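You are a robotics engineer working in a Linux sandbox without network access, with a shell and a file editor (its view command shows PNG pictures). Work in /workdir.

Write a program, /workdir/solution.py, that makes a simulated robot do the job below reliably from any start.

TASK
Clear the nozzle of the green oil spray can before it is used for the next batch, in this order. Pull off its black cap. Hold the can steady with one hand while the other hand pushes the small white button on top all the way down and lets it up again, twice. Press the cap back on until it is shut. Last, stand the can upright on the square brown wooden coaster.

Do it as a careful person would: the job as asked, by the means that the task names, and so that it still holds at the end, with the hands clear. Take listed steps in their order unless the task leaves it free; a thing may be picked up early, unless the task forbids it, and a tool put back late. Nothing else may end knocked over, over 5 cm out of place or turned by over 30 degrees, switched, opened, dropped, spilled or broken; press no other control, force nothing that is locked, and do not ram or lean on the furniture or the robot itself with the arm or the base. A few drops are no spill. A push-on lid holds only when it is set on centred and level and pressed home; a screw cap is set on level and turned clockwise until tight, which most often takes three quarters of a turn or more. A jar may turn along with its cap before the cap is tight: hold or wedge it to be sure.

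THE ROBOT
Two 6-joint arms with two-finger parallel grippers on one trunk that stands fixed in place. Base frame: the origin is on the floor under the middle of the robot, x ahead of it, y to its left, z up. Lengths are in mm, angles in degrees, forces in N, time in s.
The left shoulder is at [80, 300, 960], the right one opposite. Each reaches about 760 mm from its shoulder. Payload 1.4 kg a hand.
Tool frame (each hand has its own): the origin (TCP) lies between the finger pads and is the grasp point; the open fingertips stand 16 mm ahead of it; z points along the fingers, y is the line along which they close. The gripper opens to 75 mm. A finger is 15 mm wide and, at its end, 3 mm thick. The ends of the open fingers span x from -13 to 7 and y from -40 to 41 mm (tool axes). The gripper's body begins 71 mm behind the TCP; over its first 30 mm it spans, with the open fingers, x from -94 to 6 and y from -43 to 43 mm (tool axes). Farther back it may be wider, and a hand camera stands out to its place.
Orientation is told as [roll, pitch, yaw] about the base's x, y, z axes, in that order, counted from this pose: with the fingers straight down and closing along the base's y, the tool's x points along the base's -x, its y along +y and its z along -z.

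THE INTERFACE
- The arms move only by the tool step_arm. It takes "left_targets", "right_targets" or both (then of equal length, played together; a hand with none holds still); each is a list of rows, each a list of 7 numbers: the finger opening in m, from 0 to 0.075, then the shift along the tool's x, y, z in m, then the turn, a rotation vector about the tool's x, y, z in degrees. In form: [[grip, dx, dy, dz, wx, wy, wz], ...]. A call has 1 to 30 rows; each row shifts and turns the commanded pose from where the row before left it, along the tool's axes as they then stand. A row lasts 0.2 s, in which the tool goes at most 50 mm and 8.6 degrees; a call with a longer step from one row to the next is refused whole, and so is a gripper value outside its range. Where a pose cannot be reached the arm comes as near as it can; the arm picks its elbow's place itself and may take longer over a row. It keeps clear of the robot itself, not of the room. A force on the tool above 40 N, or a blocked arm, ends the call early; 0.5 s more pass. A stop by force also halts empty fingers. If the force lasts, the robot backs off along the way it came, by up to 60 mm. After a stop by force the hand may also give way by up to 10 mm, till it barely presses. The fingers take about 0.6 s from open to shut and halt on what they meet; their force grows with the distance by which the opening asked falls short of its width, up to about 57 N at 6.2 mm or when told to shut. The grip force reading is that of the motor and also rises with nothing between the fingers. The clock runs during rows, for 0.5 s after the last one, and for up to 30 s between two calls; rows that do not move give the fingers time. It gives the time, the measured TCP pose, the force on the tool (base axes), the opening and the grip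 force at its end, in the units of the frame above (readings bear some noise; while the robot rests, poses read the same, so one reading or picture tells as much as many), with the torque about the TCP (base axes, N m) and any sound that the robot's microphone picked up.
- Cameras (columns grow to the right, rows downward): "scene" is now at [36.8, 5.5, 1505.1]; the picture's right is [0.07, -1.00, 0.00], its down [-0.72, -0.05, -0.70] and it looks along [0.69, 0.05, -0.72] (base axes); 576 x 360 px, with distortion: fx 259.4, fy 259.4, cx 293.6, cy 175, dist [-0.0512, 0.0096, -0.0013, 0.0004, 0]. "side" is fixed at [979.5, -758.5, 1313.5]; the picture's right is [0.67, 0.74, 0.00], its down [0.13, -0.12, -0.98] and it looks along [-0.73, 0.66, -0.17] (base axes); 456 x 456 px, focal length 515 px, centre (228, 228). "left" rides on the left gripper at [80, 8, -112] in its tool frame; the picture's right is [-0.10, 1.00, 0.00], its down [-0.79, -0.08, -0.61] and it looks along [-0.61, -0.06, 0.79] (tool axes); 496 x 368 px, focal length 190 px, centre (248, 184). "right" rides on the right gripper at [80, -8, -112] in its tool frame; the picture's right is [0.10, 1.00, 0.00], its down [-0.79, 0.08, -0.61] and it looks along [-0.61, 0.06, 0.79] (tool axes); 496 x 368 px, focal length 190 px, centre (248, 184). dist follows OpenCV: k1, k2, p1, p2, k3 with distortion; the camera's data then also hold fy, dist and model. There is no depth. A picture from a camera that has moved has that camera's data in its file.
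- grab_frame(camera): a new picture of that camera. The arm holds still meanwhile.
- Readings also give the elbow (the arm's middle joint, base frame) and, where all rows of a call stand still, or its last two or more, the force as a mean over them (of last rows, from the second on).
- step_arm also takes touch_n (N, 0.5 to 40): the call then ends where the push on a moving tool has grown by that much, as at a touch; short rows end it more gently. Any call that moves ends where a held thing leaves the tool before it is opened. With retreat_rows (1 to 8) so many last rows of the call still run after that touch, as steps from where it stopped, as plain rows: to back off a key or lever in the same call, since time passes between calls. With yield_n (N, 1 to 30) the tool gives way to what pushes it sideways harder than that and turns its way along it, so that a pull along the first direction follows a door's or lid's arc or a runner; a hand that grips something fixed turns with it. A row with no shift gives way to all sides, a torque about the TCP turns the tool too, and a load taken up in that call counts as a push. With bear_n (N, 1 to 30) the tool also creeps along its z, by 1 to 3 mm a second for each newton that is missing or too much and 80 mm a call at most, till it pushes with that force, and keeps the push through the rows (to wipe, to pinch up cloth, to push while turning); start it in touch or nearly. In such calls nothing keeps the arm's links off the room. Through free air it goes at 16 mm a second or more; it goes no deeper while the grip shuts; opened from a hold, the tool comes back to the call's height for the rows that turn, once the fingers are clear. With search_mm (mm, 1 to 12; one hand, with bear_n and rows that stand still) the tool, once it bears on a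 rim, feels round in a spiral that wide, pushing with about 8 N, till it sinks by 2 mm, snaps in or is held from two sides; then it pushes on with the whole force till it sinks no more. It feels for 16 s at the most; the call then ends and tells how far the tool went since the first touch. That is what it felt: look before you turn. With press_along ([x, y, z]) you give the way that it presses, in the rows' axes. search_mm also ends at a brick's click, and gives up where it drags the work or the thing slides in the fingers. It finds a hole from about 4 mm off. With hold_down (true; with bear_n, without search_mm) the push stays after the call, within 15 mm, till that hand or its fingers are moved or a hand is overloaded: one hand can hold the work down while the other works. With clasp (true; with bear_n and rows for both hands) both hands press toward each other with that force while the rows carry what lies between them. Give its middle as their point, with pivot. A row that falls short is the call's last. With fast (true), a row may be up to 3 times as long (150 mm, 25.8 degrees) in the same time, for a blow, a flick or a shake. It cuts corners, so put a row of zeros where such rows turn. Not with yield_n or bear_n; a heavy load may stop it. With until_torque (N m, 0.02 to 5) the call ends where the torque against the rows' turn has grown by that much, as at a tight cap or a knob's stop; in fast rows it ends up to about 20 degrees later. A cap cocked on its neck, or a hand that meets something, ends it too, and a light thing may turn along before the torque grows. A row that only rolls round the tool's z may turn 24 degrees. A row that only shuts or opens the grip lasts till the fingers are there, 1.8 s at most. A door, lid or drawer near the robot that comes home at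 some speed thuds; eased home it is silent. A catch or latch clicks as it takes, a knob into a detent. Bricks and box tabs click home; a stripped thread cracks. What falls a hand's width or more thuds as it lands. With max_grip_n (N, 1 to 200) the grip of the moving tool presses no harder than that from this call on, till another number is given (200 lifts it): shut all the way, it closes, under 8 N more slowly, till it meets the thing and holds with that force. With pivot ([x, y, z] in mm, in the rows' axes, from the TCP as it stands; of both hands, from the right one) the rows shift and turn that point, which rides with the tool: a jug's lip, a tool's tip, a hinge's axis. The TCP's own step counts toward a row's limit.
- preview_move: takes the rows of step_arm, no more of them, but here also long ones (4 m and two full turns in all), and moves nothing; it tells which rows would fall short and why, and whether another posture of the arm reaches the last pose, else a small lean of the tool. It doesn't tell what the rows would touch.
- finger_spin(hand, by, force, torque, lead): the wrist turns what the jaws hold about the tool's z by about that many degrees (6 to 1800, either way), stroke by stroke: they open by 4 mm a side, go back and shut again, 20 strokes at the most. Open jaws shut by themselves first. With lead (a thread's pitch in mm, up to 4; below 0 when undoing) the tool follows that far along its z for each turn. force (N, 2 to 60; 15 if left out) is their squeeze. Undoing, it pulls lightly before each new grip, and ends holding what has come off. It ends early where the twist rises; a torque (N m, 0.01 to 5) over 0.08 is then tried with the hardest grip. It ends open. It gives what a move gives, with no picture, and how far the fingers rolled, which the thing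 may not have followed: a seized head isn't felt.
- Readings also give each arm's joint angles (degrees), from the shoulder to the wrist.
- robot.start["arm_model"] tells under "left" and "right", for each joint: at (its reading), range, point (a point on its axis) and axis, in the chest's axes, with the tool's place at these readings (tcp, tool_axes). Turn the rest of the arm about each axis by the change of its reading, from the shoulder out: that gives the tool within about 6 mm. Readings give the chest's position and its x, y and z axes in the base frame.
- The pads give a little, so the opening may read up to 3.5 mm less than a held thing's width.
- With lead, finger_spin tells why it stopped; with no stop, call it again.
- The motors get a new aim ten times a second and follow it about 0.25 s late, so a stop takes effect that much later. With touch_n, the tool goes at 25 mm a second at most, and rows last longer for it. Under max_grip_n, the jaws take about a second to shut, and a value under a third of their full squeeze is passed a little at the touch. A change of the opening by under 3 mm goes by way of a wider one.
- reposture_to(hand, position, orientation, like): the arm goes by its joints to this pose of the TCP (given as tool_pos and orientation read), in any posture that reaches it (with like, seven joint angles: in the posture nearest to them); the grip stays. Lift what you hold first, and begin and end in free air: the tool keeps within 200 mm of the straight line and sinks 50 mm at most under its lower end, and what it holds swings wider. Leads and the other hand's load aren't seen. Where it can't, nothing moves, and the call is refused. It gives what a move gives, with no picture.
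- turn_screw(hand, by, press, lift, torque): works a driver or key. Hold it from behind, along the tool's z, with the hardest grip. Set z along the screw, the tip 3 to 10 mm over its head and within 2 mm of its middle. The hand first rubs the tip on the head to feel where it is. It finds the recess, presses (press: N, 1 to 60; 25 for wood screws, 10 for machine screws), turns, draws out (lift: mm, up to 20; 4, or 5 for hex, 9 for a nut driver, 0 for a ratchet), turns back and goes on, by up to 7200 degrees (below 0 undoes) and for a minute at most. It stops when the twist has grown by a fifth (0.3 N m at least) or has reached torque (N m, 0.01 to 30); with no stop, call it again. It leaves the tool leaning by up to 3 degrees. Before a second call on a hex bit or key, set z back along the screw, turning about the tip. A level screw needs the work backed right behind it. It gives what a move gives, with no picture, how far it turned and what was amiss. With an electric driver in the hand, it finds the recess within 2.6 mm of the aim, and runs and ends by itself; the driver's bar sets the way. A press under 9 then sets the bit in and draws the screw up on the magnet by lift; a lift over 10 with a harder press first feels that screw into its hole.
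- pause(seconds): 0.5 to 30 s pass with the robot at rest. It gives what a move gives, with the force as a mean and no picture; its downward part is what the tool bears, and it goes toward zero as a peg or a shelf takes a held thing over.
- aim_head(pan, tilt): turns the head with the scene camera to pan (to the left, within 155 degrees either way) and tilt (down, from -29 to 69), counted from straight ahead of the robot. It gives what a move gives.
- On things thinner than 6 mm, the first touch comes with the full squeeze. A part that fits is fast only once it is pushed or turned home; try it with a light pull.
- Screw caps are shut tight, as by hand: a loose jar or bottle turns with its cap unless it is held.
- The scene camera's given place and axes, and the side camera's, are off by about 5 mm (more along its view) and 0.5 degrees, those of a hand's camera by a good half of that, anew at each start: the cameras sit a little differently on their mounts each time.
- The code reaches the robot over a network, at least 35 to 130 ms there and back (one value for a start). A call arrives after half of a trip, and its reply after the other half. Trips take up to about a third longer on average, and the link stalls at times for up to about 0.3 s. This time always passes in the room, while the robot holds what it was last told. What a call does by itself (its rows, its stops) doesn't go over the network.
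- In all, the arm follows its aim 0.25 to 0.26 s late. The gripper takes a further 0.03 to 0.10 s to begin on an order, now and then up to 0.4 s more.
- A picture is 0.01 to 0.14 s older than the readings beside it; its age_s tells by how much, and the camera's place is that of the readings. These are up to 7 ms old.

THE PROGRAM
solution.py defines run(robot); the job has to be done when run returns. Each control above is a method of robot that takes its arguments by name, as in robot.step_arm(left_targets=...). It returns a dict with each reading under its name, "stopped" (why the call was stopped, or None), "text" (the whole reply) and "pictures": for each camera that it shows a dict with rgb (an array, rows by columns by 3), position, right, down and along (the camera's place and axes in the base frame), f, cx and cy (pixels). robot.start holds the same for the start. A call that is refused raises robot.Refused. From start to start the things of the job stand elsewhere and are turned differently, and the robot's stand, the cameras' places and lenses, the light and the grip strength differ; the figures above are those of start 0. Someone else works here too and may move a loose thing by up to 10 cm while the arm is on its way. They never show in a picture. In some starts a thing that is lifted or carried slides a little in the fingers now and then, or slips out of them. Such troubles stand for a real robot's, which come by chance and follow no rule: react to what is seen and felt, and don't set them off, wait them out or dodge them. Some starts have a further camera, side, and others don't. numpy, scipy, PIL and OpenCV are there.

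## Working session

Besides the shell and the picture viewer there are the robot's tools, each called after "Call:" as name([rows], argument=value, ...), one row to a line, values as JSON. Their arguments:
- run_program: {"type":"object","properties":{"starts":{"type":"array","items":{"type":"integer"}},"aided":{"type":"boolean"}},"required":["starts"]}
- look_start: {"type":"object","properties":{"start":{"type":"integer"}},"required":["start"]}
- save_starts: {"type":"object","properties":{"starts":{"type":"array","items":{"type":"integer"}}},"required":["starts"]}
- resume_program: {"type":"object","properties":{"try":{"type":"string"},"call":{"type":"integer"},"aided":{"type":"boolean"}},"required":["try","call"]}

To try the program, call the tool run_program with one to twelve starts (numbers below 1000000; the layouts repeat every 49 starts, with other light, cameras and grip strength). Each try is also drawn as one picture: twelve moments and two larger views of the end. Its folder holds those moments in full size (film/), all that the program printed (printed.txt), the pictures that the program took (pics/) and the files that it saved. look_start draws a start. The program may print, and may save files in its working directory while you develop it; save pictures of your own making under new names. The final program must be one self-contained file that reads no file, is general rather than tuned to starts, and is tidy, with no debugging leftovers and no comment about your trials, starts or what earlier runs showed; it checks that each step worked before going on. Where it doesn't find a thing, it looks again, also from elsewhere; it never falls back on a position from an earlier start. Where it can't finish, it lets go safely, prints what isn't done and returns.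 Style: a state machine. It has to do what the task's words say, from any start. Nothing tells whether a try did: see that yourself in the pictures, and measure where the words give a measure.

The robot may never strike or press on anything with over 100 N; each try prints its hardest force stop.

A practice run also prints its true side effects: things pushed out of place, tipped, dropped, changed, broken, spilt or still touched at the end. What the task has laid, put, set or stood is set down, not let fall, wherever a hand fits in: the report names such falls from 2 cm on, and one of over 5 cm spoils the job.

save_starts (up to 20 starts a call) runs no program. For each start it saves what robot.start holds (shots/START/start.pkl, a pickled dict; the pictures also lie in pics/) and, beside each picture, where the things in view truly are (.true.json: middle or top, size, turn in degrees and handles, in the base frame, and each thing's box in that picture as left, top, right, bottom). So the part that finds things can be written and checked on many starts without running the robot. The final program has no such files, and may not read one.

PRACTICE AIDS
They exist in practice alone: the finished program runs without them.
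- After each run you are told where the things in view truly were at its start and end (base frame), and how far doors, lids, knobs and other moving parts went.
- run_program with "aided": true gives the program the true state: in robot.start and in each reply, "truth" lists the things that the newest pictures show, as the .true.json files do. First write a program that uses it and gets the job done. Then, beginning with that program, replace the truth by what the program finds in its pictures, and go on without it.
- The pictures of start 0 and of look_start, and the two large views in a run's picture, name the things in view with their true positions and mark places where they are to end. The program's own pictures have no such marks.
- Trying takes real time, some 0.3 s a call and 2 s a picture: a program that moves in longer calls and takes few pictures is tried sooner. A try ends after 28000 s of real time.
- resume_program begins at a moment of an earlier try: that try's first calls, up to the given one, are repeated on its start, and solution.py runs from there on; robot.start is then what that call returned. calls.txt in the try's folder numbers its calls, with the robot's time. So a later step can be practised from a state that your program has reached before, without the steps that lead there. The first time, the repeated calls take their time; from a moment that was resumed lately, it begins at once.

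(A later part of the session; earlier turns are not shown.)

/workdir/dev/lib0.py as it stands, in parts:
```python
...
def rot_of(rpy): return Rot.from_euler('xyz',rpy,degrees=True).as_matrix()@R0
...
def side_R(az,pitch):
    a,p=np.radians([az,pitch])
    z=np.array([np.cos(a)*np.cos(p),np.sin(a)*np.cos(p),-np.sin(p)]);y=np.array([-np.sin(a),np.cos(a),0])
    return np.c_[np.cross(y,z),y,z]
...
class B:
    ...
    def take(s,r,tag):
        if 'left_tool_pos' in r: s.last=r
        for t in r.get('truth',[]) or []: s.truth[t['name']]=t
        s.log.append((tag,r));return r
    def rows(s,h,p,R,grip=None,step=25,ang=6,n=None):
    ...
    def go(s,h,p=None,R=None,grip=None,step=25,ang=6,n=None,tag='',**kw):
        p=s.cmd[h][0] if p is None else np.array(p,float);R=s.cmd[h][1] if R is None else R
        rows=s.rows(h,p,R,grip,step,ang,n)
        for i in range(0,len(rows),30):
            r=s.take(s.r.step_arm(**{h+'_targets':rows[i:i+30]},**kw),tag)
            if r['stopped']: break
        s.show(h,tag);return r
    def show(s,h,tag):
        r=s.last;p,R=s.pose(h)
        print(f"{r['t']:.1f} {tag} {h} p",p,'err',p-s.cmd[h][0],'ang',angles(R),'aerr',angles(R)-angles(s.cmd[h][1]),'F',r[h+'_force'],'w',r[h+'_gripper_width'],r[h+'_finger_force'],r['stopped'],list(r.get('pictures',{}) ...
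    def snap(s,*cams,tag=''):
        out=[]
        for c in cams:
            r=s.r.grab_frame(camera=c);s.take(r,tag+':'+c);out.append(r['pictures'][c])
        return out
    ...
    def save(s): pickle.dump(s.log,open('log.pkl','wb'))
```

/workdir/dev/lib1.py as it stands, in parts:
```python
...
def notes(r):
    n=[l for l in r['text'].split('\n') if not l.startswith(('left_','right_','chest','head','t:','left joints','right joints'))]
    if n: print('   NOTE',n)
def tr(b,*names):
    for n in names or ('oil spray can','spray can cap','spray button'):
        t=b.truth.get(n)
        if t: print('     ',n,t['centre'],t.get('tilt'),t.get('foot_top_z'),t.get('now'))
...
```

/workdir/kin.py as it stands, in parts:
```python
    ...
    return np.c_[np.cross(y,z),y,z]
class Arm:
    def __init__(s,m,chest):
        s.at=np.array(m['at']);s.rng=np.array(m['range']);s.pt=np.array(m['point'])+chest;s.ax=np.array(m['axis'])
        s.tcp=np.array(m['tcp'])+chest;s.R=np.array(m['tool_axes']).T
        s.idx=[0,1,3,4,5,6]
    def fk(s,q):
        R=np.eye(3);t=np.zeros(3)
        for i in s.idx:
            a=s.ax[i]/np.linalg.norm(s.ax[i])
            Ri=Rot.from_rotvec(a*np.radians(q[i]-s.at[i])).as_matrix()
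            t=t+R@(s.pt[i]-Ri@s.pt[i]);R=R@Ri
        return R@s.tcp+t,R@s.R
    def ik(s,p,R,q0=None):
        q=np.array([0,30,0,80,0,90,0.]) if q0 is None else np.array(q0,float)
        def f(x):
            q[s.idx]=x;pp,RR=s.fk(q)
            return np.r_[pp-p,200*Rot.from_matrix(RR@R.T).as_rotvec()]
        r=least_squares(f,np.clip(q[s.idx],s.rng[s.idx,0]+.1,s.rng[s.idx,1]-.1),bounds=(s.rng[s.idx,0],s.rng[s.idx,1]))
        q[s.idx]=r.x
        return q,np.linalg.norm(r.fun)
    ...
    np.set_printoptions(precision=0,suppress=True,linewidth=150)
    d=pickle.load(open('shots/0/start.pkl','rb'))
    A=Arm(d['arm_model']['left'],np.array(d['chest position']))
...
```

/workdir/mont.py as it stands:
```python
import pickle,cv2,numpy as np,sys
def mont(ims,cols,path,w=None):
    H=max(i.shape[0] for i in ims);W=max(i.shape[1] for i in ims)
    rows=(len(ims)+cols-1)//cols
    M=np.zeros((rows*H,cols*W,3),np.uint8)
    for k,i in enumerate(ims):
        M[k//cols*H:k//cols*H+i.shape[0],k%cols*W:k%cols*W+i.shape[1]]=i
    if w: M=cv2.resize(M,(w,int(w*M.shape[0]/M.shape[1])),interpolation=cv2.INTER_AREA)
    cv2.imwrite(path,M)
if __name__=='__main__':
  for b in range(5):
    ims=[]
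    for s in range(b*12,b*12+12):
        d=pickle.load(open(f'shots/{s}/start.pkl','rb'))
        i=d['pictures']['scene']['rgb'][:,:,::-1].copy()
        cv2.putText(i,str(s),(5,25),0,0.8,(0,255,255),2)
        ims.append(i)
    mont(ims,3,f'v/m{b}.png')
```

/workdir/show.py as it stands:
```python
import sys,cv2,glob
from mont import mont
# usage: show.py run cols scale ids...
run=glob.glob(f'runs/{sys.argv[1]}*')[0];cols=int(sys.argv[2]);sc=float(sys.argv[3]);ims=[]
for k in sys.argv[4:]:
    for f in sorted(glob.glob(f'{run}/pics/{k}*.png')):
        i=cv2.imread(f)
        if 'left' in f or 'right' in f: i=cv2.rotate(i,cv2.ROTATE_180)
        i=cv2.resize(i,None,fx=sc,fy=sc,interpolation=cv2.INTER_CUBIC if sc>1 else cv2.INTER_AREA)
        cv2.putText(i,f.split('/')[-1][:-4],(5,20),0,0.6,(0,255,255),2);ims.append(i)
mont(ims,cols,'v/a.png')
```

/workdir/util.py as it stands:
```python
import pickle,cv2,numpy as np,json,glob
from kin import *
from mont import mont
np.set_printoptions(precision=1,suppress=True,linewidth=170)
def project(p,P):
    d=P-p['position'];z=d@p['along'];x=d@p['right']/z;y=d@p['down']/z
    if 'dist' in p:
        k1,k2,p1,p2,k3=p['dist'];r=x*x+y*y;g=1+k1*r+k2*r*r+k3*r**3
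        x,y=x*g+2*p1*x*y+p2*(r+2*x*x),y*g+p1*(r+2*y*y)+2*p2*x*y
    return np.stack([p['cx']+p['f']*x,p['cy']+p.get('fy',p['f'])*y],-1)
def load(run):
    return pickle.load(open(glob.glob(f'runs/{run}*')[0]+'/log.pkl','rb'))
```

View /workdir/v/a.png

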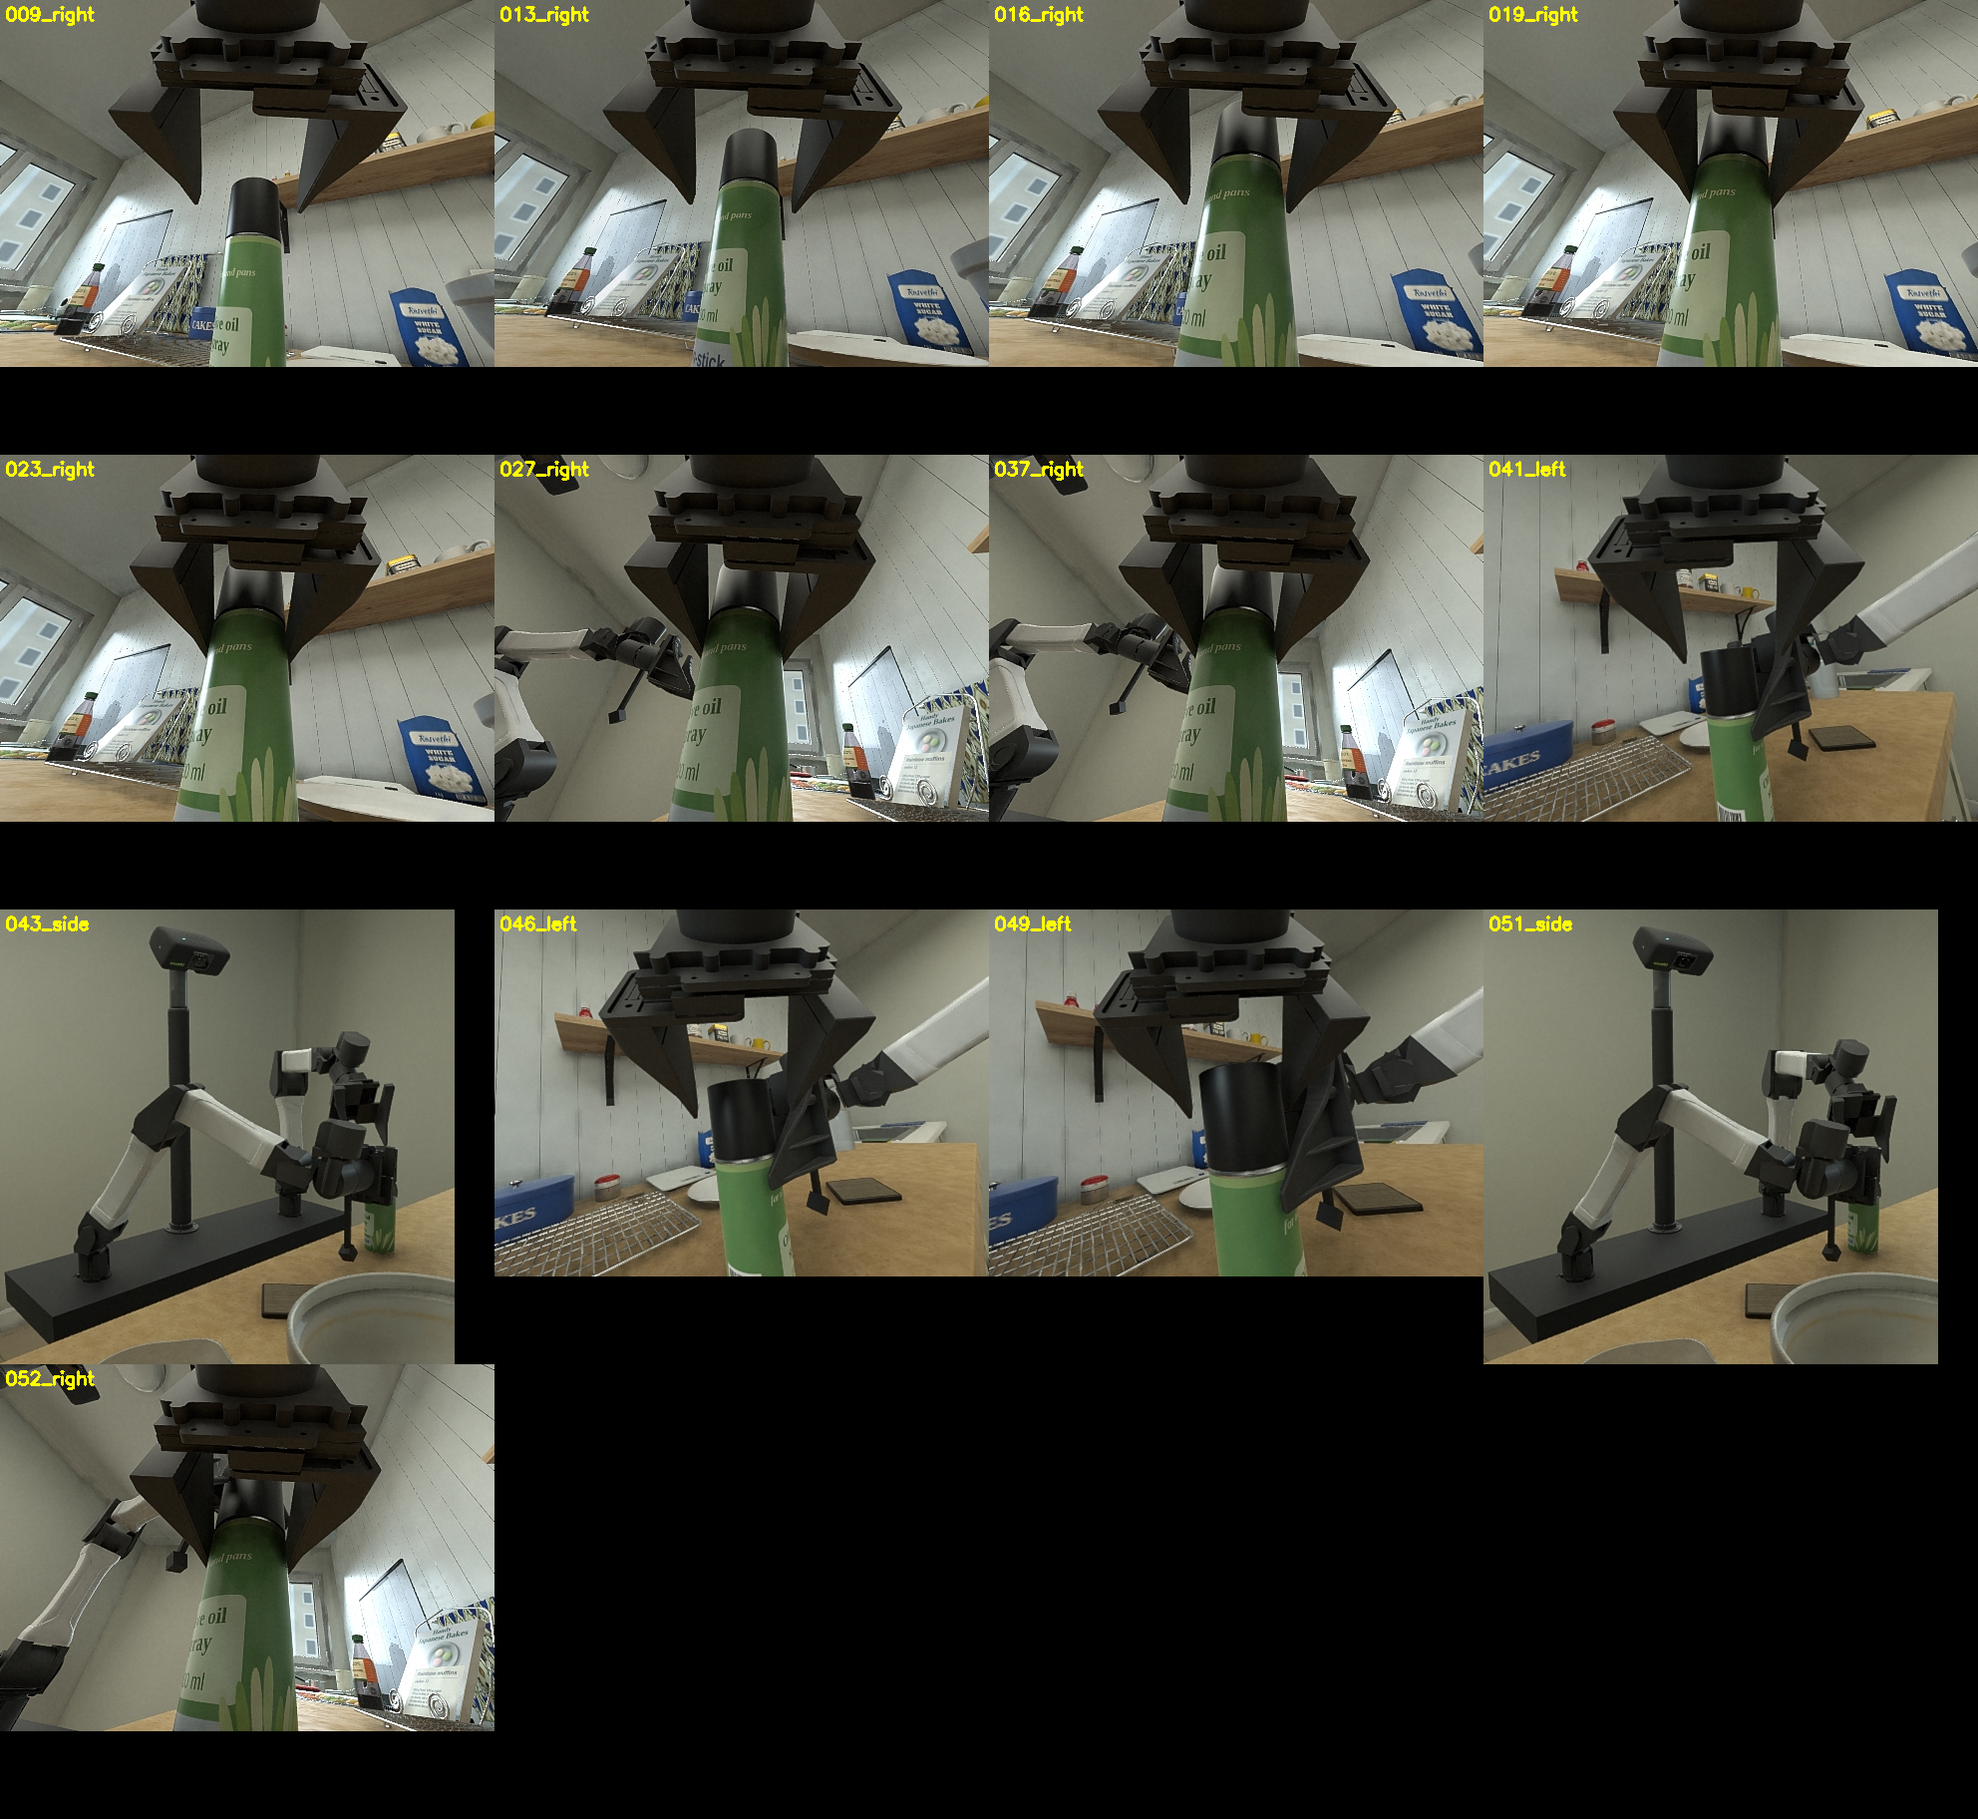

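```bash
cd /workdir; cat > stiff.py <<'E'
from util import *
import re,sys
def from_angles(a):
    R=side_R(a[0],a[1])
    ph=np.arcsin(np.clip(np.sin(np.radians(a[2]))/np.cos(np.radians(a[1])),-1,1))
    for s in (1,-1):
        Q=R@Rot.from_rotvec([0,0,s*ph]).as_matrix()
        if abs(np.degrees(np.arcsin(Q[2,1]))-a[2])<.05: return Q
def jac(A,q):
    p,R=A.fk(q);J=[]
    for i in A.idx:
        qq=np.array(q,float);qq[i]+=.01;p2,R2=A.fk(qq)
        J.append(np.r_[(p2-p)/1000,Rot.from_matrix(R2@R.T).as_rotvec()]/np.radians(.01))
    return np.array(J).T
if __name__=='__main__':
  L=load('005');d=L[0][1]
  A={h:Arm(d['arm_model'][h],np.array(d['chest position'])) for h in ('left','right')}
  byt={round(r['t'],1):r for _,r in L if 'left_tool_pos' in r}
  np.set_printoptions(precision=2)
  for l in open('runs/005_start0/printed.txt'):
    m=re.match(r'([\d.]+) (\w+) (left|right) p \[(.*?)\] err \[(.*?)\] ang \[(.*?)\] aerr \[(.*?)\]',l)
    if not m: continue
    r=byt[float(m[1])];h=m[3];p,e,a,ae=[np.array(m[k].split(),float) for k in (4,5,6,7)]
    q=np.array(r[h+'_joint angles']);qm,_=A[h].ik(p,from_angles(a),q);qc,_=A[h].ik(p-e,from_angles(a-ae),q)
    tau=jac(A[h],q).T@np.r_[r[h+'_force'],r[h+'_wrist_torque']]
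    print(m[2],h[0],'dq',(qm-qc)[A[h].idx],'tau',tau,'fk',np.abs(qm-q).max().round(2))
E
python3 stiff.py
```

```text
ready r dq [-0.43  0.5  -1.37  1.17 -0.71 -0.4 ] tau [-0.55 -0.85 -1.98 -1.04  0.32 -0.14] fk 0.2
ready l dq [-0.35  0.11 -0.29  0.49 -0.44 -0.43] tau [ 0.51 -0.08 -0.47 -0.29 -0.28  0.08] fk 0.21
pre r dq [ 0.33 -0.51  0.44  0.98  0.83  0.37] tau [-0.34  0.48  2.07  1.    0.12  0.  ] fk 0.07
pre r dq [ 0.4  -0.49  0.62  0.27  0.6   0.63] tau [ 0.17  0.07  0.02  0.04 -0.05  0.07] fk 0.12
pre2 r dq [ 0.33 -0.93  0.83  0.7   0.33  0.52] tau [-0.27 -0.71  0.64  0.26  0.09  0.02] fk 0.05
pre2 r dq [ 0.19 -0.99  0.68  1.01  0.09  0.4 ] tau [ 0.3  -0.58  0.54  0.22 -0.05  0.06] fk 0.11
in r dq [ 0.   -0.83  0.59 -0.06 -0.2   0.29] tau [ 0.17 -0.13  1.21  0.46 -0.04  0.07] fk 0.04
in r dq [-0.06 -0.58  0.43 -0.65 -0.36  0.17] tau [ 0.43 -0.43 -0.08 -0.09 -0.14  0.03] fk 0.07
grip r dq [-0.01 -0.58  0.28 -0.4  -0.31  0.08] tau [-0.06 -0.42  0.26  0.06  0.    0.03] fk 0.1
lift r dq [-0.02  0.83  0.81 -0.74 -0.22 -0.02] tau [ 0.55  1.96  1.67  0.73 -0.18 -0.  ] fk 0.07
lift r dq [-0.16  1.43  1.11  0.96 -0.36 -0.02] tau [-0.35  2.18  1.46  0.67  0.08 -0.06] fk 0.07
carry r dq [-0.04  0.06  1.27  1.31  0.6   0.28] tau [ 1.6   0.56  2.09  0.9  -1.33  0.41] fk 0.18
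carry r dq [-0.11  0.38  0.82  1.06  0.33  0.65] tau [ 1.57  0.73  2.55  1.22 -1.54  0.46] fk 0.2
down r dq [-0.11  0.15  0.27  1.77  0.43  0.63] tau [ 0.11  0.75  0.72  0.34 -0.09  0.15] fk 0.16
down r dq [-0.08  0.14  0.66  0.67  0.42  1.21] tau [-0.67  0.11 -0.29 -0.13  0.36 -0.04] fk 0.18
down r dq [-0.07  0.09  0.17  1.28  0.33  0.94] tau [-0.82 -0.19 -0.39 -0.07  0.27  0.08] fk 0.22
down r dq [-0.07  0.08  0.14  1.32  0.33  1.14] tau [-0.48  0.35  0.08  0.05  0.21  0.03] fk 0.05
down r dq [-0.04 -0.06  0.43  1.15  0.36  0.87] tau [ 0.67 -0.61  0.18  0.24 -0.5   0.26] fk 0.35
down r dq [ 0.   -0.32  0.27  0.87  0.36  0.83] tau [-0.62 -0.25 -0.42 -0.09  0.26  0.06] fk 0.09
down r dq [ 0.01 -0.55  0.13  0.35  0.11  1.08] tau [-1.91 -0.37 -1.38 -0.5   1.01 -0.12] fk 0.14
pre l dq [-0.09 -0.93  0.98 -0.48  0.42  0.29] tau [-0.59  1.13  2.35  1.45  0.23 -0.03] fk 0.11
pre l dq [-0.13 -0.74  0.94 -0.51  0.3   0.34] tau [-0.03  1.05  2.46  1.54  0.06  0.02] fk 0.08
pre2 l dq [-0.01 -0.73  0.65  0.38  0.09  0.13] tau [-0.9   0.25  1.05  0.86  0.31 -0.11] fk 0.12
pre2 l dq [ 0.12 -0.65  0.25  0.1   0.18 -0.09] tau [-0.15 -0.74 -0.89 -0.39  0.05 -0.06] fk 0.09
in l dq [-0.15 -0.53  0.7  -0.06 -0.21 -0.6 ] tau [-0.12  0.94  2.    1.35  0.03 -0.04] fk 0.14
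in l dq [-0.2  -0.19 -0.07  0.17 -0.26 -0.49] tau [-0.37  0.12  1.4   1.12  0.1  -0.11] fk 0.07
```

```bash
cd /workdir; python3 - <<'E'
from util import *
L=load('005')
for tag,r in L[14:34]:
    print(tag,r.get('t'),[ (t['centre'],t['tilt']) for t in r.get('truth',[]) if t['name']=='oil spray can'])
E
sed -i "s/s.log.append((tag,r));return r/r=dict(r);r['cmd']=dict(s.cmd);s.log.append((tag,r));return r/" dev/lib0.py
cat >> dev/lib1.py <<'E'
def both(b,dl,dr,n=2,tag='',**kw):
    L=b.rows('left',b.cmd['left'][0]+dl,b.cmd['left'][1],n=n);R=b.rows('right',b.cmd['right'][0]+dr,b.cmd['right'][1],n=n)
    r=b.take(b.r.step_arm(left_targets=L,right_targets=R,**kw),tag);b.show('left',tag);b.show('right',tag);notes(r);return r
E
cat > dev/e3.py <<'E'
def run(robot):
    b=B(robot);b.grip['right']=0
    try:
        b.go('left',grip=0,tag='grip');notes(b.last)
        b.snap('left',tag='grip');tr(b)
        for k in range(14):
            r=both(b,5*Z,-3*Z,tag='pull');tr(b)
            if k%3==2: b.snap('left',tag='pull')
            if 'pop' in r['text']: break
        b.snap('left','scene','side',tag='popped');tr(b)
        b.take(robot.pause(seconds=3),'pause');b.show('left','pause');b.show('right','pause')
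    finally: b.save()
E
cat dev/lib0.py dev/lib1.py dev/e3.py > solution.py
```

```text
in 13.8 [([565.0, -15.0, 1016.0], 0)]
in:right None [([565.0, -15.0, 1016.0], 0)]
grip 15.4 [([563.0, -11.0, 1016.0], 0)]
grip:right None [([563.0, -11.0, 1016.0], 0)]
grip:scene None [([563.0, -11.0, 1016.0], 0)]
lift 16.6 [([562.0, -12.0, 1017.0], 2)]
lift 17.6 [([559.0, -13.0, 1017.0], 3)]
lift:right None [([559.0, -14.0, 1017.0], 3)]
carry 22.0 [([474.0, 78.0, 1047.0], 3)]
carry 23.1 [([478.0, 76.0, 1030.0], 2)]
carry:right None [([478.0, 76.0, 1030.0], 2)]
carry:scene None [([478.0, 76.0, 1030.0], 2)]
down 24.4 [([478.0, 76.0, 1030.0], 2)]
down 25.6 [([477.0, 76.0, 1026.0], 2)]
down 26.8 [([477.0, 76.0, 1025.0], 2)]
down 28.0 [([477.0, 76.0, 1021.0], 2)]
down 29.2 [([477.0, 76.0, 1017.0], 2)]
down 30.4 [([478.0, 77.0, 1017.0], 2)]
down 31.6 [([477.0, 77.0, 1017.0], 3)]
down:right None [([477.0, 77.0, 1017.0], 3)]
```

Call:
resume_program(try="005_start0", call=44, aided=true)

```text
start 0: the program ran to its end; ended at 56 s after 20 calls; force stops 0; side effects: oil spray is still touched; oil spray/cap is still touched; picture: runs/006_start0/film.png
truly, at the start (base frame, mm): oil spray can middle [565.0, -15.0, 1016.0], turned -90.0 degrees; wooden coaster middle [510.0, -204.0, 944.0], turned -46.0 degrees; spray can cap middle [565.0, -15.0, 1104.0], turned -90.0 degrees
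truly, at the end (base frame, mm): oil spray can middle [474.0, 85.0, 1018.0], turned -19.0 degrees; spray button middle [466.0, 84.0, 1103.0], slid to -0.0 (shut 0.0, open 3.0); wooden coaster middle [510.0, -204.0, 944.0], turned -46.0 degrees; spray can cap middle [476.0, 78.0, 1144.0], turned -21.0 degrees; side plate middle [750.0, -75.0, 950.0], turned -90.0 degrees; cooling rack middle [770.0, 250.0, 949.0], turned -90.0 degrees
truly, parts that move: spray button slides from 0 (shut) to 3 (open) mm: -0 at the start, -0 to -0 on the way, -0 at the end
1.8, -10.3] w 57.1 56.8 None []
48.3 pull right p [ 477.3   69.2 1053.4] err [-2.4  3.4 19.7] ang [98.8  2.4 -2.3] aerr [ 0.1 -0.8 -0.4] F [0.8, 1.1, 5.2] w 55.1 56.4 None []
      oil spray can [473.0, 83.0, 1017.0] 2 [940.0, 1094.0] None
      spray can cap [469.0, 83.0, 1105.0] 2 [1073.0, 1138.0] None
49.3 pull left p [ 470.7   82.  1120.2] err [ -4.6   3.4 -38.3] ang [-31.5  36.2   0. ] aerr [0.5 6.4 0.1] F [-3.8, 1.7, -10.6] w 57.1 55.9 None []
49.3 pull right p [ 477.6   69.3 1053.4] err [-2.1  3.5 22.7] ang [98.8  2.3 -2.8] aerr [ 0.2 -0.9 -0.9] F [0.6, 1.3, 5.7] w 55.1 56.4 None []
      oil spray can [473.0, 84.0, 1017.0] 3 [940.0, 1095.0] None
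      spray can cap [469.0, 84.0, 1106.0] 3 [1073.0, 1138.0] None
50.3 pull left p [ 470.2   82.4 1120.3] err [ -5.1   3.8 -43.2] ang [-31.4  37.2   0.2] aerr [0.6 7.4 0.3] F [-6.4, 4.4, -14.4] w 57.1 55.5 None []
50.3 pull right p [ 477.7   69.6 1053.3] err [-2.   3.8 25.6] ang [98.7  2.  -3.6] aerr [ 0.1 -1.2 -1.7] F [0.7, 1.6, 6.6] w 55.1 55.9 None []
      oil spray can [474.0, 84.0, 1018.0] 3 [939.0, 1096.0] None
      spray can cap [468.0, 84.0, 1106.0] 3 [1073.0, 1139.0] None
51.4 pull left p [ 470.1   83.5 1121.5] err [ -5.2   4.9 -47. ] ang [-31.4  37.9   0.3] aerr [0.7 8.1 0.4] F [-4.6, 2.2, -13.2] w 57.1 56.1 None []
51.4 pull right p [ 478.6   69.8 1054. ] err [-1.1  4.  29.3] ang [98.8  1.8 -4.2] aerr [ 0.2 -1.3 -2.3] F [-1.1, 0.7, 6.8] w 54.8 56.0 None []
      oil spray can [474.0, 84.0, 1019.0] 4 [940.0, 1097.0] None
      spray can cap [468.0, 85.0, 1107.0] 4 [1073.0, 1140.0] None
52.4 pull left p [ 476.8   79.  1156.3] err [  1.5   0.4 -17.2] ang [-31.4  32.7   0.3] aerr [0.6 2.9 0.4] F [0.5, 0.1, -1.6] w 57.1 55.7 None []
52.4 pull right p [ 478.3   70.4 1052.8] err [-1.4  4.6 31.1] ang [99.2  1.6 -5.4] aerr [ 0.6 -1.6 -3.5] F [-0.4, 0.7, 6.7] w 54.8 55.5 None []
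   NOTE ['heard: pop']
      oil spray can [475.0, 85.0, 1018.0] 5 [939.0, 1097.0] None
      spray can cap [476.0, 79.0, 1143.0] 10 [1107.0, 1178.0] None
      oil spray can [474.0, 85.0, 1018.0] 5 [939.0, 1097.0] None
      spray can cap [476.0, 78.0, 1144.0] 10 [1108.0, 1179.0] None
      spray button [467.0, 84.0, 1103.0] None None -0.0
56.4 pause left p [ 477.1   78.3 1157.7] err [  1.8  -0.3 -15.8] ang [-31.4  32.4   0.2] aerr [0.6 2.6 0.3] F [1.0, -0.6, -1.0] w 57.1 55.8 None []
56.4 pause right p [ 477.9   70.3 1052.9] err [-1.8  4.5 31.2] ang [99.4  1.5 -5.8] aerr [ 0.8 -1.7 -3.9] F [-1.2, -0.5, 5.6] w 54.8 55.6 None []
```

```bash
cd /workdir; grep -E "left p|NOTE" runs/006_start0/printed.txt | cut -c1-200;grep -E "right p" runs/006_start0/printed.txt | cut -c1-200; python3 show.py 006 3 1.3 $(ls runs/006_start0/pics | grep png | grep -v "^000"  | cut -c1-3 | tail -n 6)
cat > stiff2.py <<'E'
from stiff import *
d=load('005')[0][1];L=load(sys.argv[1])
A={h:Arm(d['arm_model'][h],np.array(d['chest position'])) for h in ('left','right')}
np.set_printoptions(precision=2)
for h in sys.argv[2:]:
  for tag,r in L:
    if 'left_tool_pos' not in r: continue
    q=np.array(r[h+'_joint angles']);qm,_=A[h].ik(np.array(r[h+'_tool_pos']),rot_of(r[h+'_orientation']),q);qc,_=A[h].ik(*r['cmd'][h],q)
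    tau=jac(A[h],q).T@np.r_[r[h+'_force'],r[h+'_wrist_torque']]
    print(tag,h[0],'dq',(qm-qc)[A[h].idx],'tau',tau,'T',r[h+'_wrist_torque'])
E
python3 stiff2.py 006 left right
```

```text
41.1 grip left p [ 474.7   77.7 1118.8] err [-0.6 -0.9  0.3] ang [-32.2  29.8  -0.2] aerr [-0.1 -0.  -0.1] F [0.5, 0.3, 0.9] w 57.4 57.3 None []
42.2 pull left p [ 474.7   77.7 1118.9] err [-0.6 -0.9 -4.6] ang [-32.2  29.9  -0.2] aerr [-0.1  0.1 -0.1] F [-3.6, 2.9, -4.4] w 57.4 56.4 None []
43.2 pull left p [ 474.5   78.2 1118.8] err [-0.8 -0.4 -9.7] ang [-32.2  30.8  -0.3] aerr [-0.2  1.  -0.2] F [-5.1, 2.2, -6.3] w 57.4 56.9 None []
44.2 pull left p [ 473.8   78.1 1119. ] err [ -1.5  -0.5 -14.5] ang [-32.   31.8  -0.2] aerr [ 0.1  2.  -0.1] F [-4.1, 1.8, -6.6] w 57.4 56.5 None []
45.3 pull left p [ 473.4   79.  1119.1] err [ -1.9   0.4 -19.4] ang [-32.   32.7  -0.3] aerr [ 0.   2.9 -0.2] F [-6.9, 3.1, -11.5] w 57.4 56.7 None []
46.3 pull left p [ 473.5   79.5 1119.2] err [ -1.8   0.9 -24.3] ang [-32.   33.4  -0.3] aerr [ 0.   3.6 -0.2] F [-5.1, 2.9, -7.9] w 57.4 56.8 None []
47.2 pull left p [ 472.4   80.4 1119.5] err [ -2.9   1.8 -29. ] ang [-31.8  34.4  -0.2] aerr [ 0.2  4.6 -0.1] F [-3.8, 2.0, -9.8] w 57.4 56.9 None []
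48.3 pull left p [ 470.8   81.9 1119.7] err [ -4.5   3.3 -33.8] ang [-31.6  35.2  -0.1] aerr [ 0.4  5.4 -0. ] F [-3.4, 1.8, -10.3] w 57.1 56.8 None []
49.3 pull left p [ 470.7   82.  1120.2] err [ -4.6   3.4 -38.3] ang [-31.5  36.2   0. ] aerr [0.5 6.4 0.1] F [-3.8, 1.7, -10.6] w 57.1 55.9 None []
50.3 pull left p [ 470.2   82.4 1120.3] err [ -5.1   3.8 -43.2] ang [-31.4  37.2   0.2] aerr [0.6 7.4 0.3] F [-6.4, 4.4, -14.4] w 57.1 55.5 None []
51.4 pull left p [ 470.1   83.5 1121.5] err [ -5.2   4.9 -47. ] ang [-31.4  37.9   0.3] aerr [0.7 8.1 0.4] F [-4.6, 2.2, -13.2] w 57.1 56.1 None []
52.4 pull left p [ 476.8   79.  1156.3] err [  1.5   0.4 -17.2] ang [-31.4  32.7   0.3] aerr [0.6 2.9 0.4] F [0.5, 0.1, -1.6] w 57.1 55.7 None []
   NOTE ['heard: pop']
56.4 pause left p [ 477.1   78.3 1157.7] err [  1.8  -0.3 -15.8] ang [-31.4  32.4   0.2] aerr [0.6 2.6 0.3] F [1.0, -0.6, -1.0] w 57.1 55.8 None []
42.2 pull right p [ 479.9   65.9 1054.6] err [0.2 0.1 2.9] ang [98.5  3.1 -1.9] aerr [-0.1 -0.  -0. ] F [1.3, 0.3, 1.8] w 55.1 55.9 None []
43.2 pull right p [ 479.3   66.2 1054.4] err [-0.4  0.4  5.7] ang [98.6  3.  -1.6] aerr [-0.1 -0.2  0.3] F [2.7, 1.0, 3.0] w 55.1 56.5 None []
44.2 pull right p [ 478.7   66.7 1054.1] err [-1.   0.9  8.4] ang [98.7  2.8 -1.7] aerr [ 0.  -0.3  0.2] F [1.9, 1.6, 4.0] w 55.1 56.4 None []
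45.3 pull right p [ 478.5   67.1 1053.8] err [-1.2  1.3 11.1] ang [98.7  2.7 -1.7] aerr [ 0.  -0.4  0.2] F [0.1, 0.0, 4.9] w 55.1 56.1 None []
46.3 pull right p [ 478.7   66.8 1053.8] err [-1.   1.  14.1] ang [98.6  2.6 -1.9] aerr [-0.1 -0.6  0. ] F [6.3, 2.1, 5.1] w 55.1 56.5 None []
47.2 pull right p [ 478.2   67.6 1053.5] err [-1.5  1.8 16.8] ang [98.7  2.5 -2.1] aerr [ 0.  -0.6 -0.2] F [1.3, 1.5, 4.8] w 55.1 56.1 None []
48.3 pull right p [ 477.3   69.2 1053.4] err [-2.4  3.4 19.7] ang [98.8  2.4 -2.3] aerr [ 0.1 -0.8 -0.4] F [0.8, 1.1, 5.2] w 55.1 56.4 None []
49.3 pull right p [ 477.6   69.3 1053.4] err [-2.1  3.5 22.7] ang [98.8  2.3 -2.8] aerr [ 0.2 -0.9 -0.9] F [0.6, 1.3, 5.7] w 55.1 56.4 None []
50.3 pull right p [ 477.7   69.6 1053.3] err [-2.   3.8 25.6] ang [98.7  2.  -3.6] aerr [ 0.1 -1.2 -1.7] F [0.7, 1.6, 6.6] w 55.1 55.9 None []
51.4 pull right p [ 478.6   69.8 1054. ] err [-1.1  4.  29.3] ang [98.8  1.8 -4.2] aerr [ 0.2 -1.3 -2.3] F [-1.1, 0.7, 6.8] w 54.8 56.0 None []
52.4 pull right p [ 478.3   70.4 1052.8] err [-1.4  4.6 31.1] ang [99.2  1.6 -5.4] aerr [ 0.6 -1.6 -3.5] F [-0.4, 0.7, 6.7] w 54.8 55.5 None []
56.4 pause right p [ 477.9   70.3 1052.9] err [-1.8  4.5 31.2] ang [99.4  1.5 -5.8] aerr [ 0.8 -1.7 -3.9] F [-1.2, -0.5, 5.6] w 54.8 55.6 None []
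start l dq [0. 0. 0. 0. 0. 0.] tau [-0.55  0.66  1.62  1.08  0.15 -0.1 ] T [-0.03, -0.08, -0.08]
grip l dq [ 0.1  -0.01 -0.06  0.07 -0.04  0.15] tau [-0.11 -0.25 -0.32 -0.11 -0.05 -0.04] T [0.01, 0.11, -0.13]
pull l dq [ 0.11 -0.17  1.18 -0.91 -0.03  0.15] tau [-0.26  0.91  2.02  1.18 -0.01 -0.07] T [-0.21, -0.29, -0.14]
pull l dq [ 0.06  0.16  1.34 -0.49 -0.04  0.11] tau [ 0.24  1.6   2.92  1.69 -0.08 -0.02] T [-0.14, -0.33, -0.02]
pull l dq [0.25 0.52 1.33 0.14 0.36 0.14] tau [ 0.22  1.86  2.88  1.53 -0.06 -0.07] T [-0.14, -0.37, -0.05]
pull l dq [0.16 0.77 1.55 0.58 0.31 0.08] tau [ 0.16  3.53  5.21  2.88  0.05 -0.02] T [-0.12, -0.42, 0.08]
pull l dq [0.1  0.98 1.96 0.65 0.29 0.  ] tau [-0.2   2.17  3.48  1.94  0.24 -0.08] T [-0.06, -0.46, 0.13]
pull l dq [0.16 1.16 2.17 1.26 0.56 0.02] tau [-0.07  3.27  4.08  2.01  0.22 -0.15] T [0.0, -0.48, 0.08]
pull l dq [ 0.15  0.98  2.96  1.45  0.71 -0.09] tau [-0.09  3.57  4.24  2.03  0.23 -0.14] T [0.01, -0.45, 0.09]
pull l dq [ 0.23  1.44  2.82  2.12  0.94 -0.17] tau [ 0.03  3.6   4.29  2.06  0.25 -0.19] T [0.07, -0.54, 0.1]
pull l dq [ 0.29  1.76  2.95  2.66  1.1  -0.38] tau [-0.51  4.66  6.08  3.26  0.43 -0.21] T [0.02, -0.57, 0.09]
pull l dq [ 0.2   1.87  3.28  2.93  1.1  -0.6 ] tau [ 0.04  4.61  5.36  2.65  0.24 -0.19] T [0.07, -0.51, 0.06]
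pull l dq [ 0.2   1.29  0.48  1.09  0.85 -0.27] tau [-0.16  0.92  0.75  0.34  0.12 -0.07] T [0.13, 0.07, 0.01]
pause l dq [ 0.24  1.28  0.38  0.91  0.84 -0.12] tau [-0.    0.8   0.45  0.1   0.07 -0.05] T [0.13, 0.06, 0.03]
start r dq [0. 0. 0. 0. 0. 0.] tau [-0.47 -0.34 -0.52 -0.1   0.27  0.08] T [-0.1, 0.14, -0.02]
grip r dq [ 0.01 -0.03  0.11 -0.22  0.11  0.11] tau [-0.5  -0.64 -0.74 -0.18  0.18  0.12] T [0.05, 0.21, 0.03]
pull r dq [ 0.01 -0.17 -0.35  0.36  0.1   0.12] tau [-0.29 -0.61 -0.63 -0.12  0.08  0.15] T [0.03, 0.22, 0.06]
pull r dq [ 0.04 -0.34 -0.44  0.01  0.1   1.  ] tau [-0.57 -0.96 -1.14 -0.24  0.35  0.2 ] T [-0.02, 0.33, 0.0]
pull r dq [ 0.1  -0.49 -0.58 -0.15  0.03  1.4 ] tau [-0.08 -1.47 -1.4  -0.28  0.24  0.3 ] T [0.03, 0.41, -0.05]
pull r dq [ 0.15 -0.63 -0.81 -0.16  0.05  1.79] tau [-0.12 -2.16 -1.45 -0.24 -0.06  0.36] T [-0.03, 0.37, -0.08]
pull r dq [ 0.1  -0.88 -0.84 -0.47  0.09  2.12] tau [-1.61 -1.39 -2.07 -0.42  1.11  0.31] T [-0.22, 0.57, -0.18]
pull r dq [ 0.21 -1.04 -1.17 -0.06  0.09  2.01] tau [ 0.01 -1.79 -1.47 -0.18  0.25  0.44] T [-0.15, 0.49, -0.14]
pull r dq [ 0.4  -1.2  -1.31 -0.37  0.16  2.41] tau [ 0.   -2.04 -1.53 -0.18  0.17  0.48] T [-0.14, 0.51, -0.16]
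pull r dq [ 0.39 -1.34 -1.66 -0.11  0.05  2.14] tau [ 0.2  -2.27 -1.66 -0.2   0.12  0.48] T [-0.28, 0.49, -0.12]
pull r dq [ 0.42 -1.61 -1.34 -1.33  0.14  2.44] tau [ 0.27 -2.76 -2.07 -0.37  0.15  0.43] T [-0.23, 0.46, -0.14]
pull r dq [ 0.38 -1.67 -1.82 -1.34 -0.    2.34] tau [ 0.54 -3.02 -1.85 -0.24 -0.12  0.54] T [-0.29, 0.48, -0.16]
pull r dq [ 0.43 -1.71 -1.83 -1.96 -0.37  1.82] tau [ 0.35 -3.14 -2.12 -0.49 -0.07  0.31] T [-0.11, 0.31, -0.09]
pause r dq [ 0.42 -1.72 -1.66 -2.39 -0.59  1.64] tau [ 0.17 -2.67 -1.54 -0.27 -0.25  0.4 ] T [-0.02, 0.37, -0.06]
```

View /workdir/v/a.png

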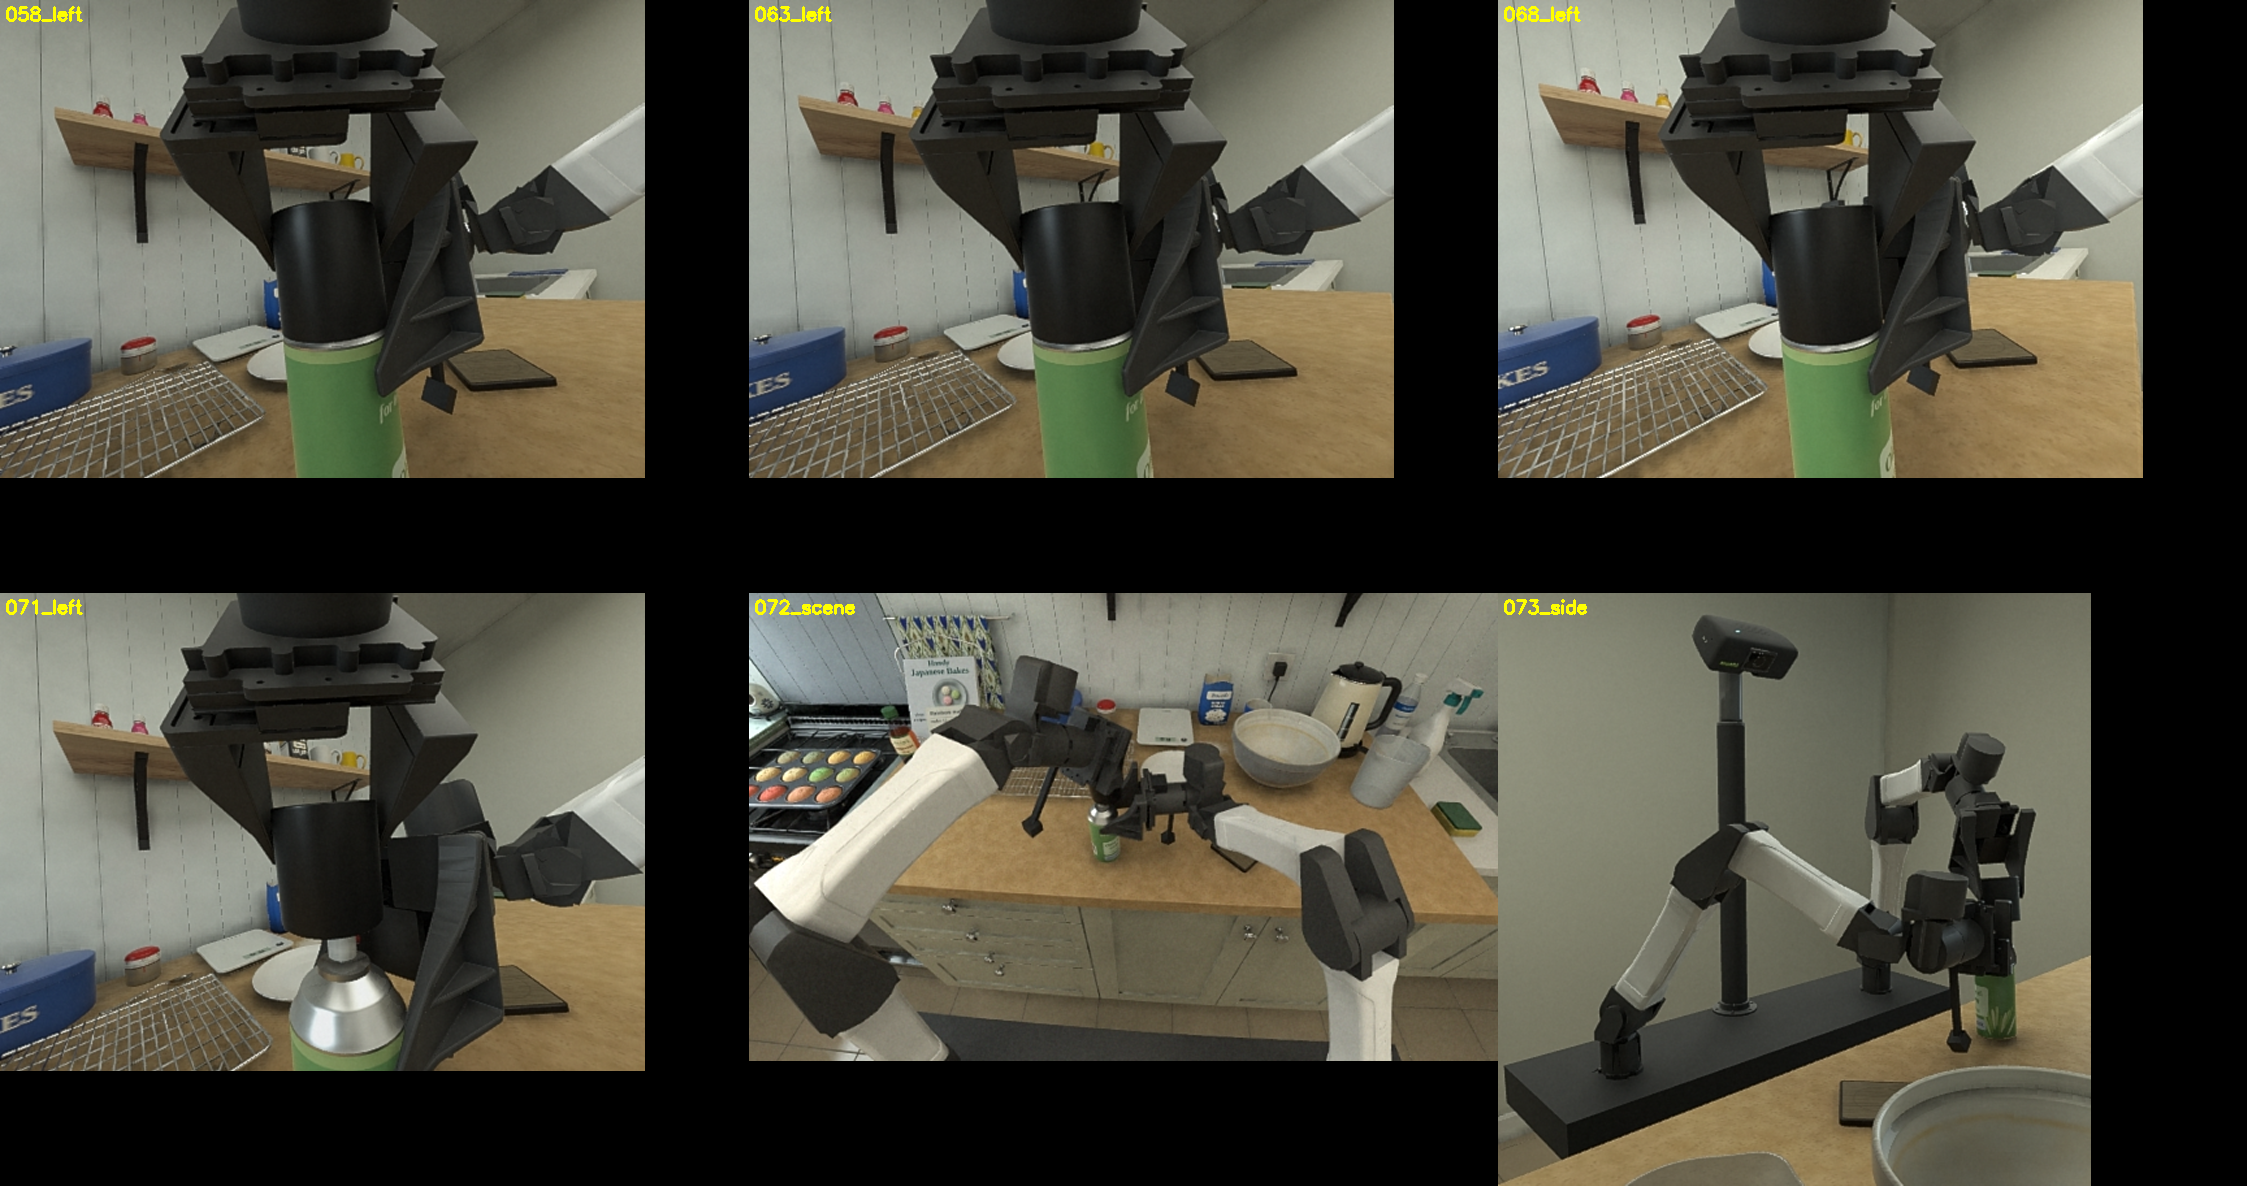

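```bash
cd /workdir; python3 - <<'E'
import pickle
d=pickle.load(open('shots/0/start.pkl','rb'))
src=open('kin.py').read()
cls=src[src.index('class Arm:'):src.index("if __name__")]
open('dev/lib2.py','w').write(cls+f"\nMODEL={d['arm_model']!r}\n"+'''
ARM={h:Arm(MODEL[h],np.array([0,0,960.])) for h in MODEL}
KP=np.array([80,80,80,10,10,10.])
def jac(A,q):
    p,R=A.fk(q);J=[]
    for i in A.idx:
        qq=np.array(q,float);qq[i]+=.01;p2,R2=A.fk(qq)
        J.append(np.r_[(p2-p)/1000,Rot.from_matrix(R2@R.T).as_rotvec()]/np.radians(.01))
    return np.array(J).T
def loaded(b,h,aim,F):
    A=ARM[h];q,_=A.ik(*aim,b.last[h+'_joint angles'])
    q2=q.copy();q2[A.idx]+=np.degrees(jac(A,q)[:3].T@F/KP)
    p1,R1=A.fk(q);p2,R2=A.fk(q2)
    return aim[0]+p2-p1,R2@R1.T@aim[1]
def two(b,goals,n=2,tag='',**kw):
    rows={}
    for h,(p,R) in goals.items():
        n=max(n,int(np.linalg.norm(p-b.cmd[h][0])/30)+1,int(np.degrees(Rot.from_matrix(R@b.cmd[h][1].T).magnitude())/6)+1)
    for h,(p,R) in goals.items(): rows[h+'_targets']=b.rows(h,p,R,n=n)
    r=b.take(b.r.step_arm(**rows,**kw),tag)
    for h in goals: b.show(h,tag)
    notes(r);return r
''')
E
cat > dev/e4.py <<'E'
def run(robot):
    b=B(robot);b.grip['right']=0
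    try:
        b.go('left',grip=0,tag='grip');notes(b.last)
        aim=dict(b.cmd)
        for F in range(2,19,2):
            r=two(b,{'left':loaded(b,'left',aim['left'],F*Z),'right':loaded(b,'right',aim['right'],-min(F,10)*Z)},tag=f'pull{F}');tr(b)
            if 'pop' in r['text']: break
        b.snap('left',tag='popped');tr(b)
        two(b,{'left':(aim['left'][0]+50*Z,aim['left'][1]),'right':aim['right']},n=4,tag='relax');tr(b)
        b.snap('left','scene',tag='above');tr(b)
        for dz in (30,15,8,4,0):
            two(b,{'left':(aim['left'][0]+dz*Z,aim['left'][1])},n=3,tag=f'on{dz}');tr(b)
            if dz in(15,0): b.snap('left',tag=f'on{dz}')
        for F in range(2,25,2):
            r=two(b,{'left':loaded(b,'left',aim['left'],-F*Z)},tag=f'press{F}');tr(b)
            if 'heard' in r['text']: break
        b.snap('left',tag='shut')
        two(b,{'left':aim['left']},n=4,tag='relax');tr(b)
    finally: b.save()
E
cat dev/lib0.py dev/lib1.py dev/lib2.py dev/e4.py > solution.py
```

```text
(no output)
```

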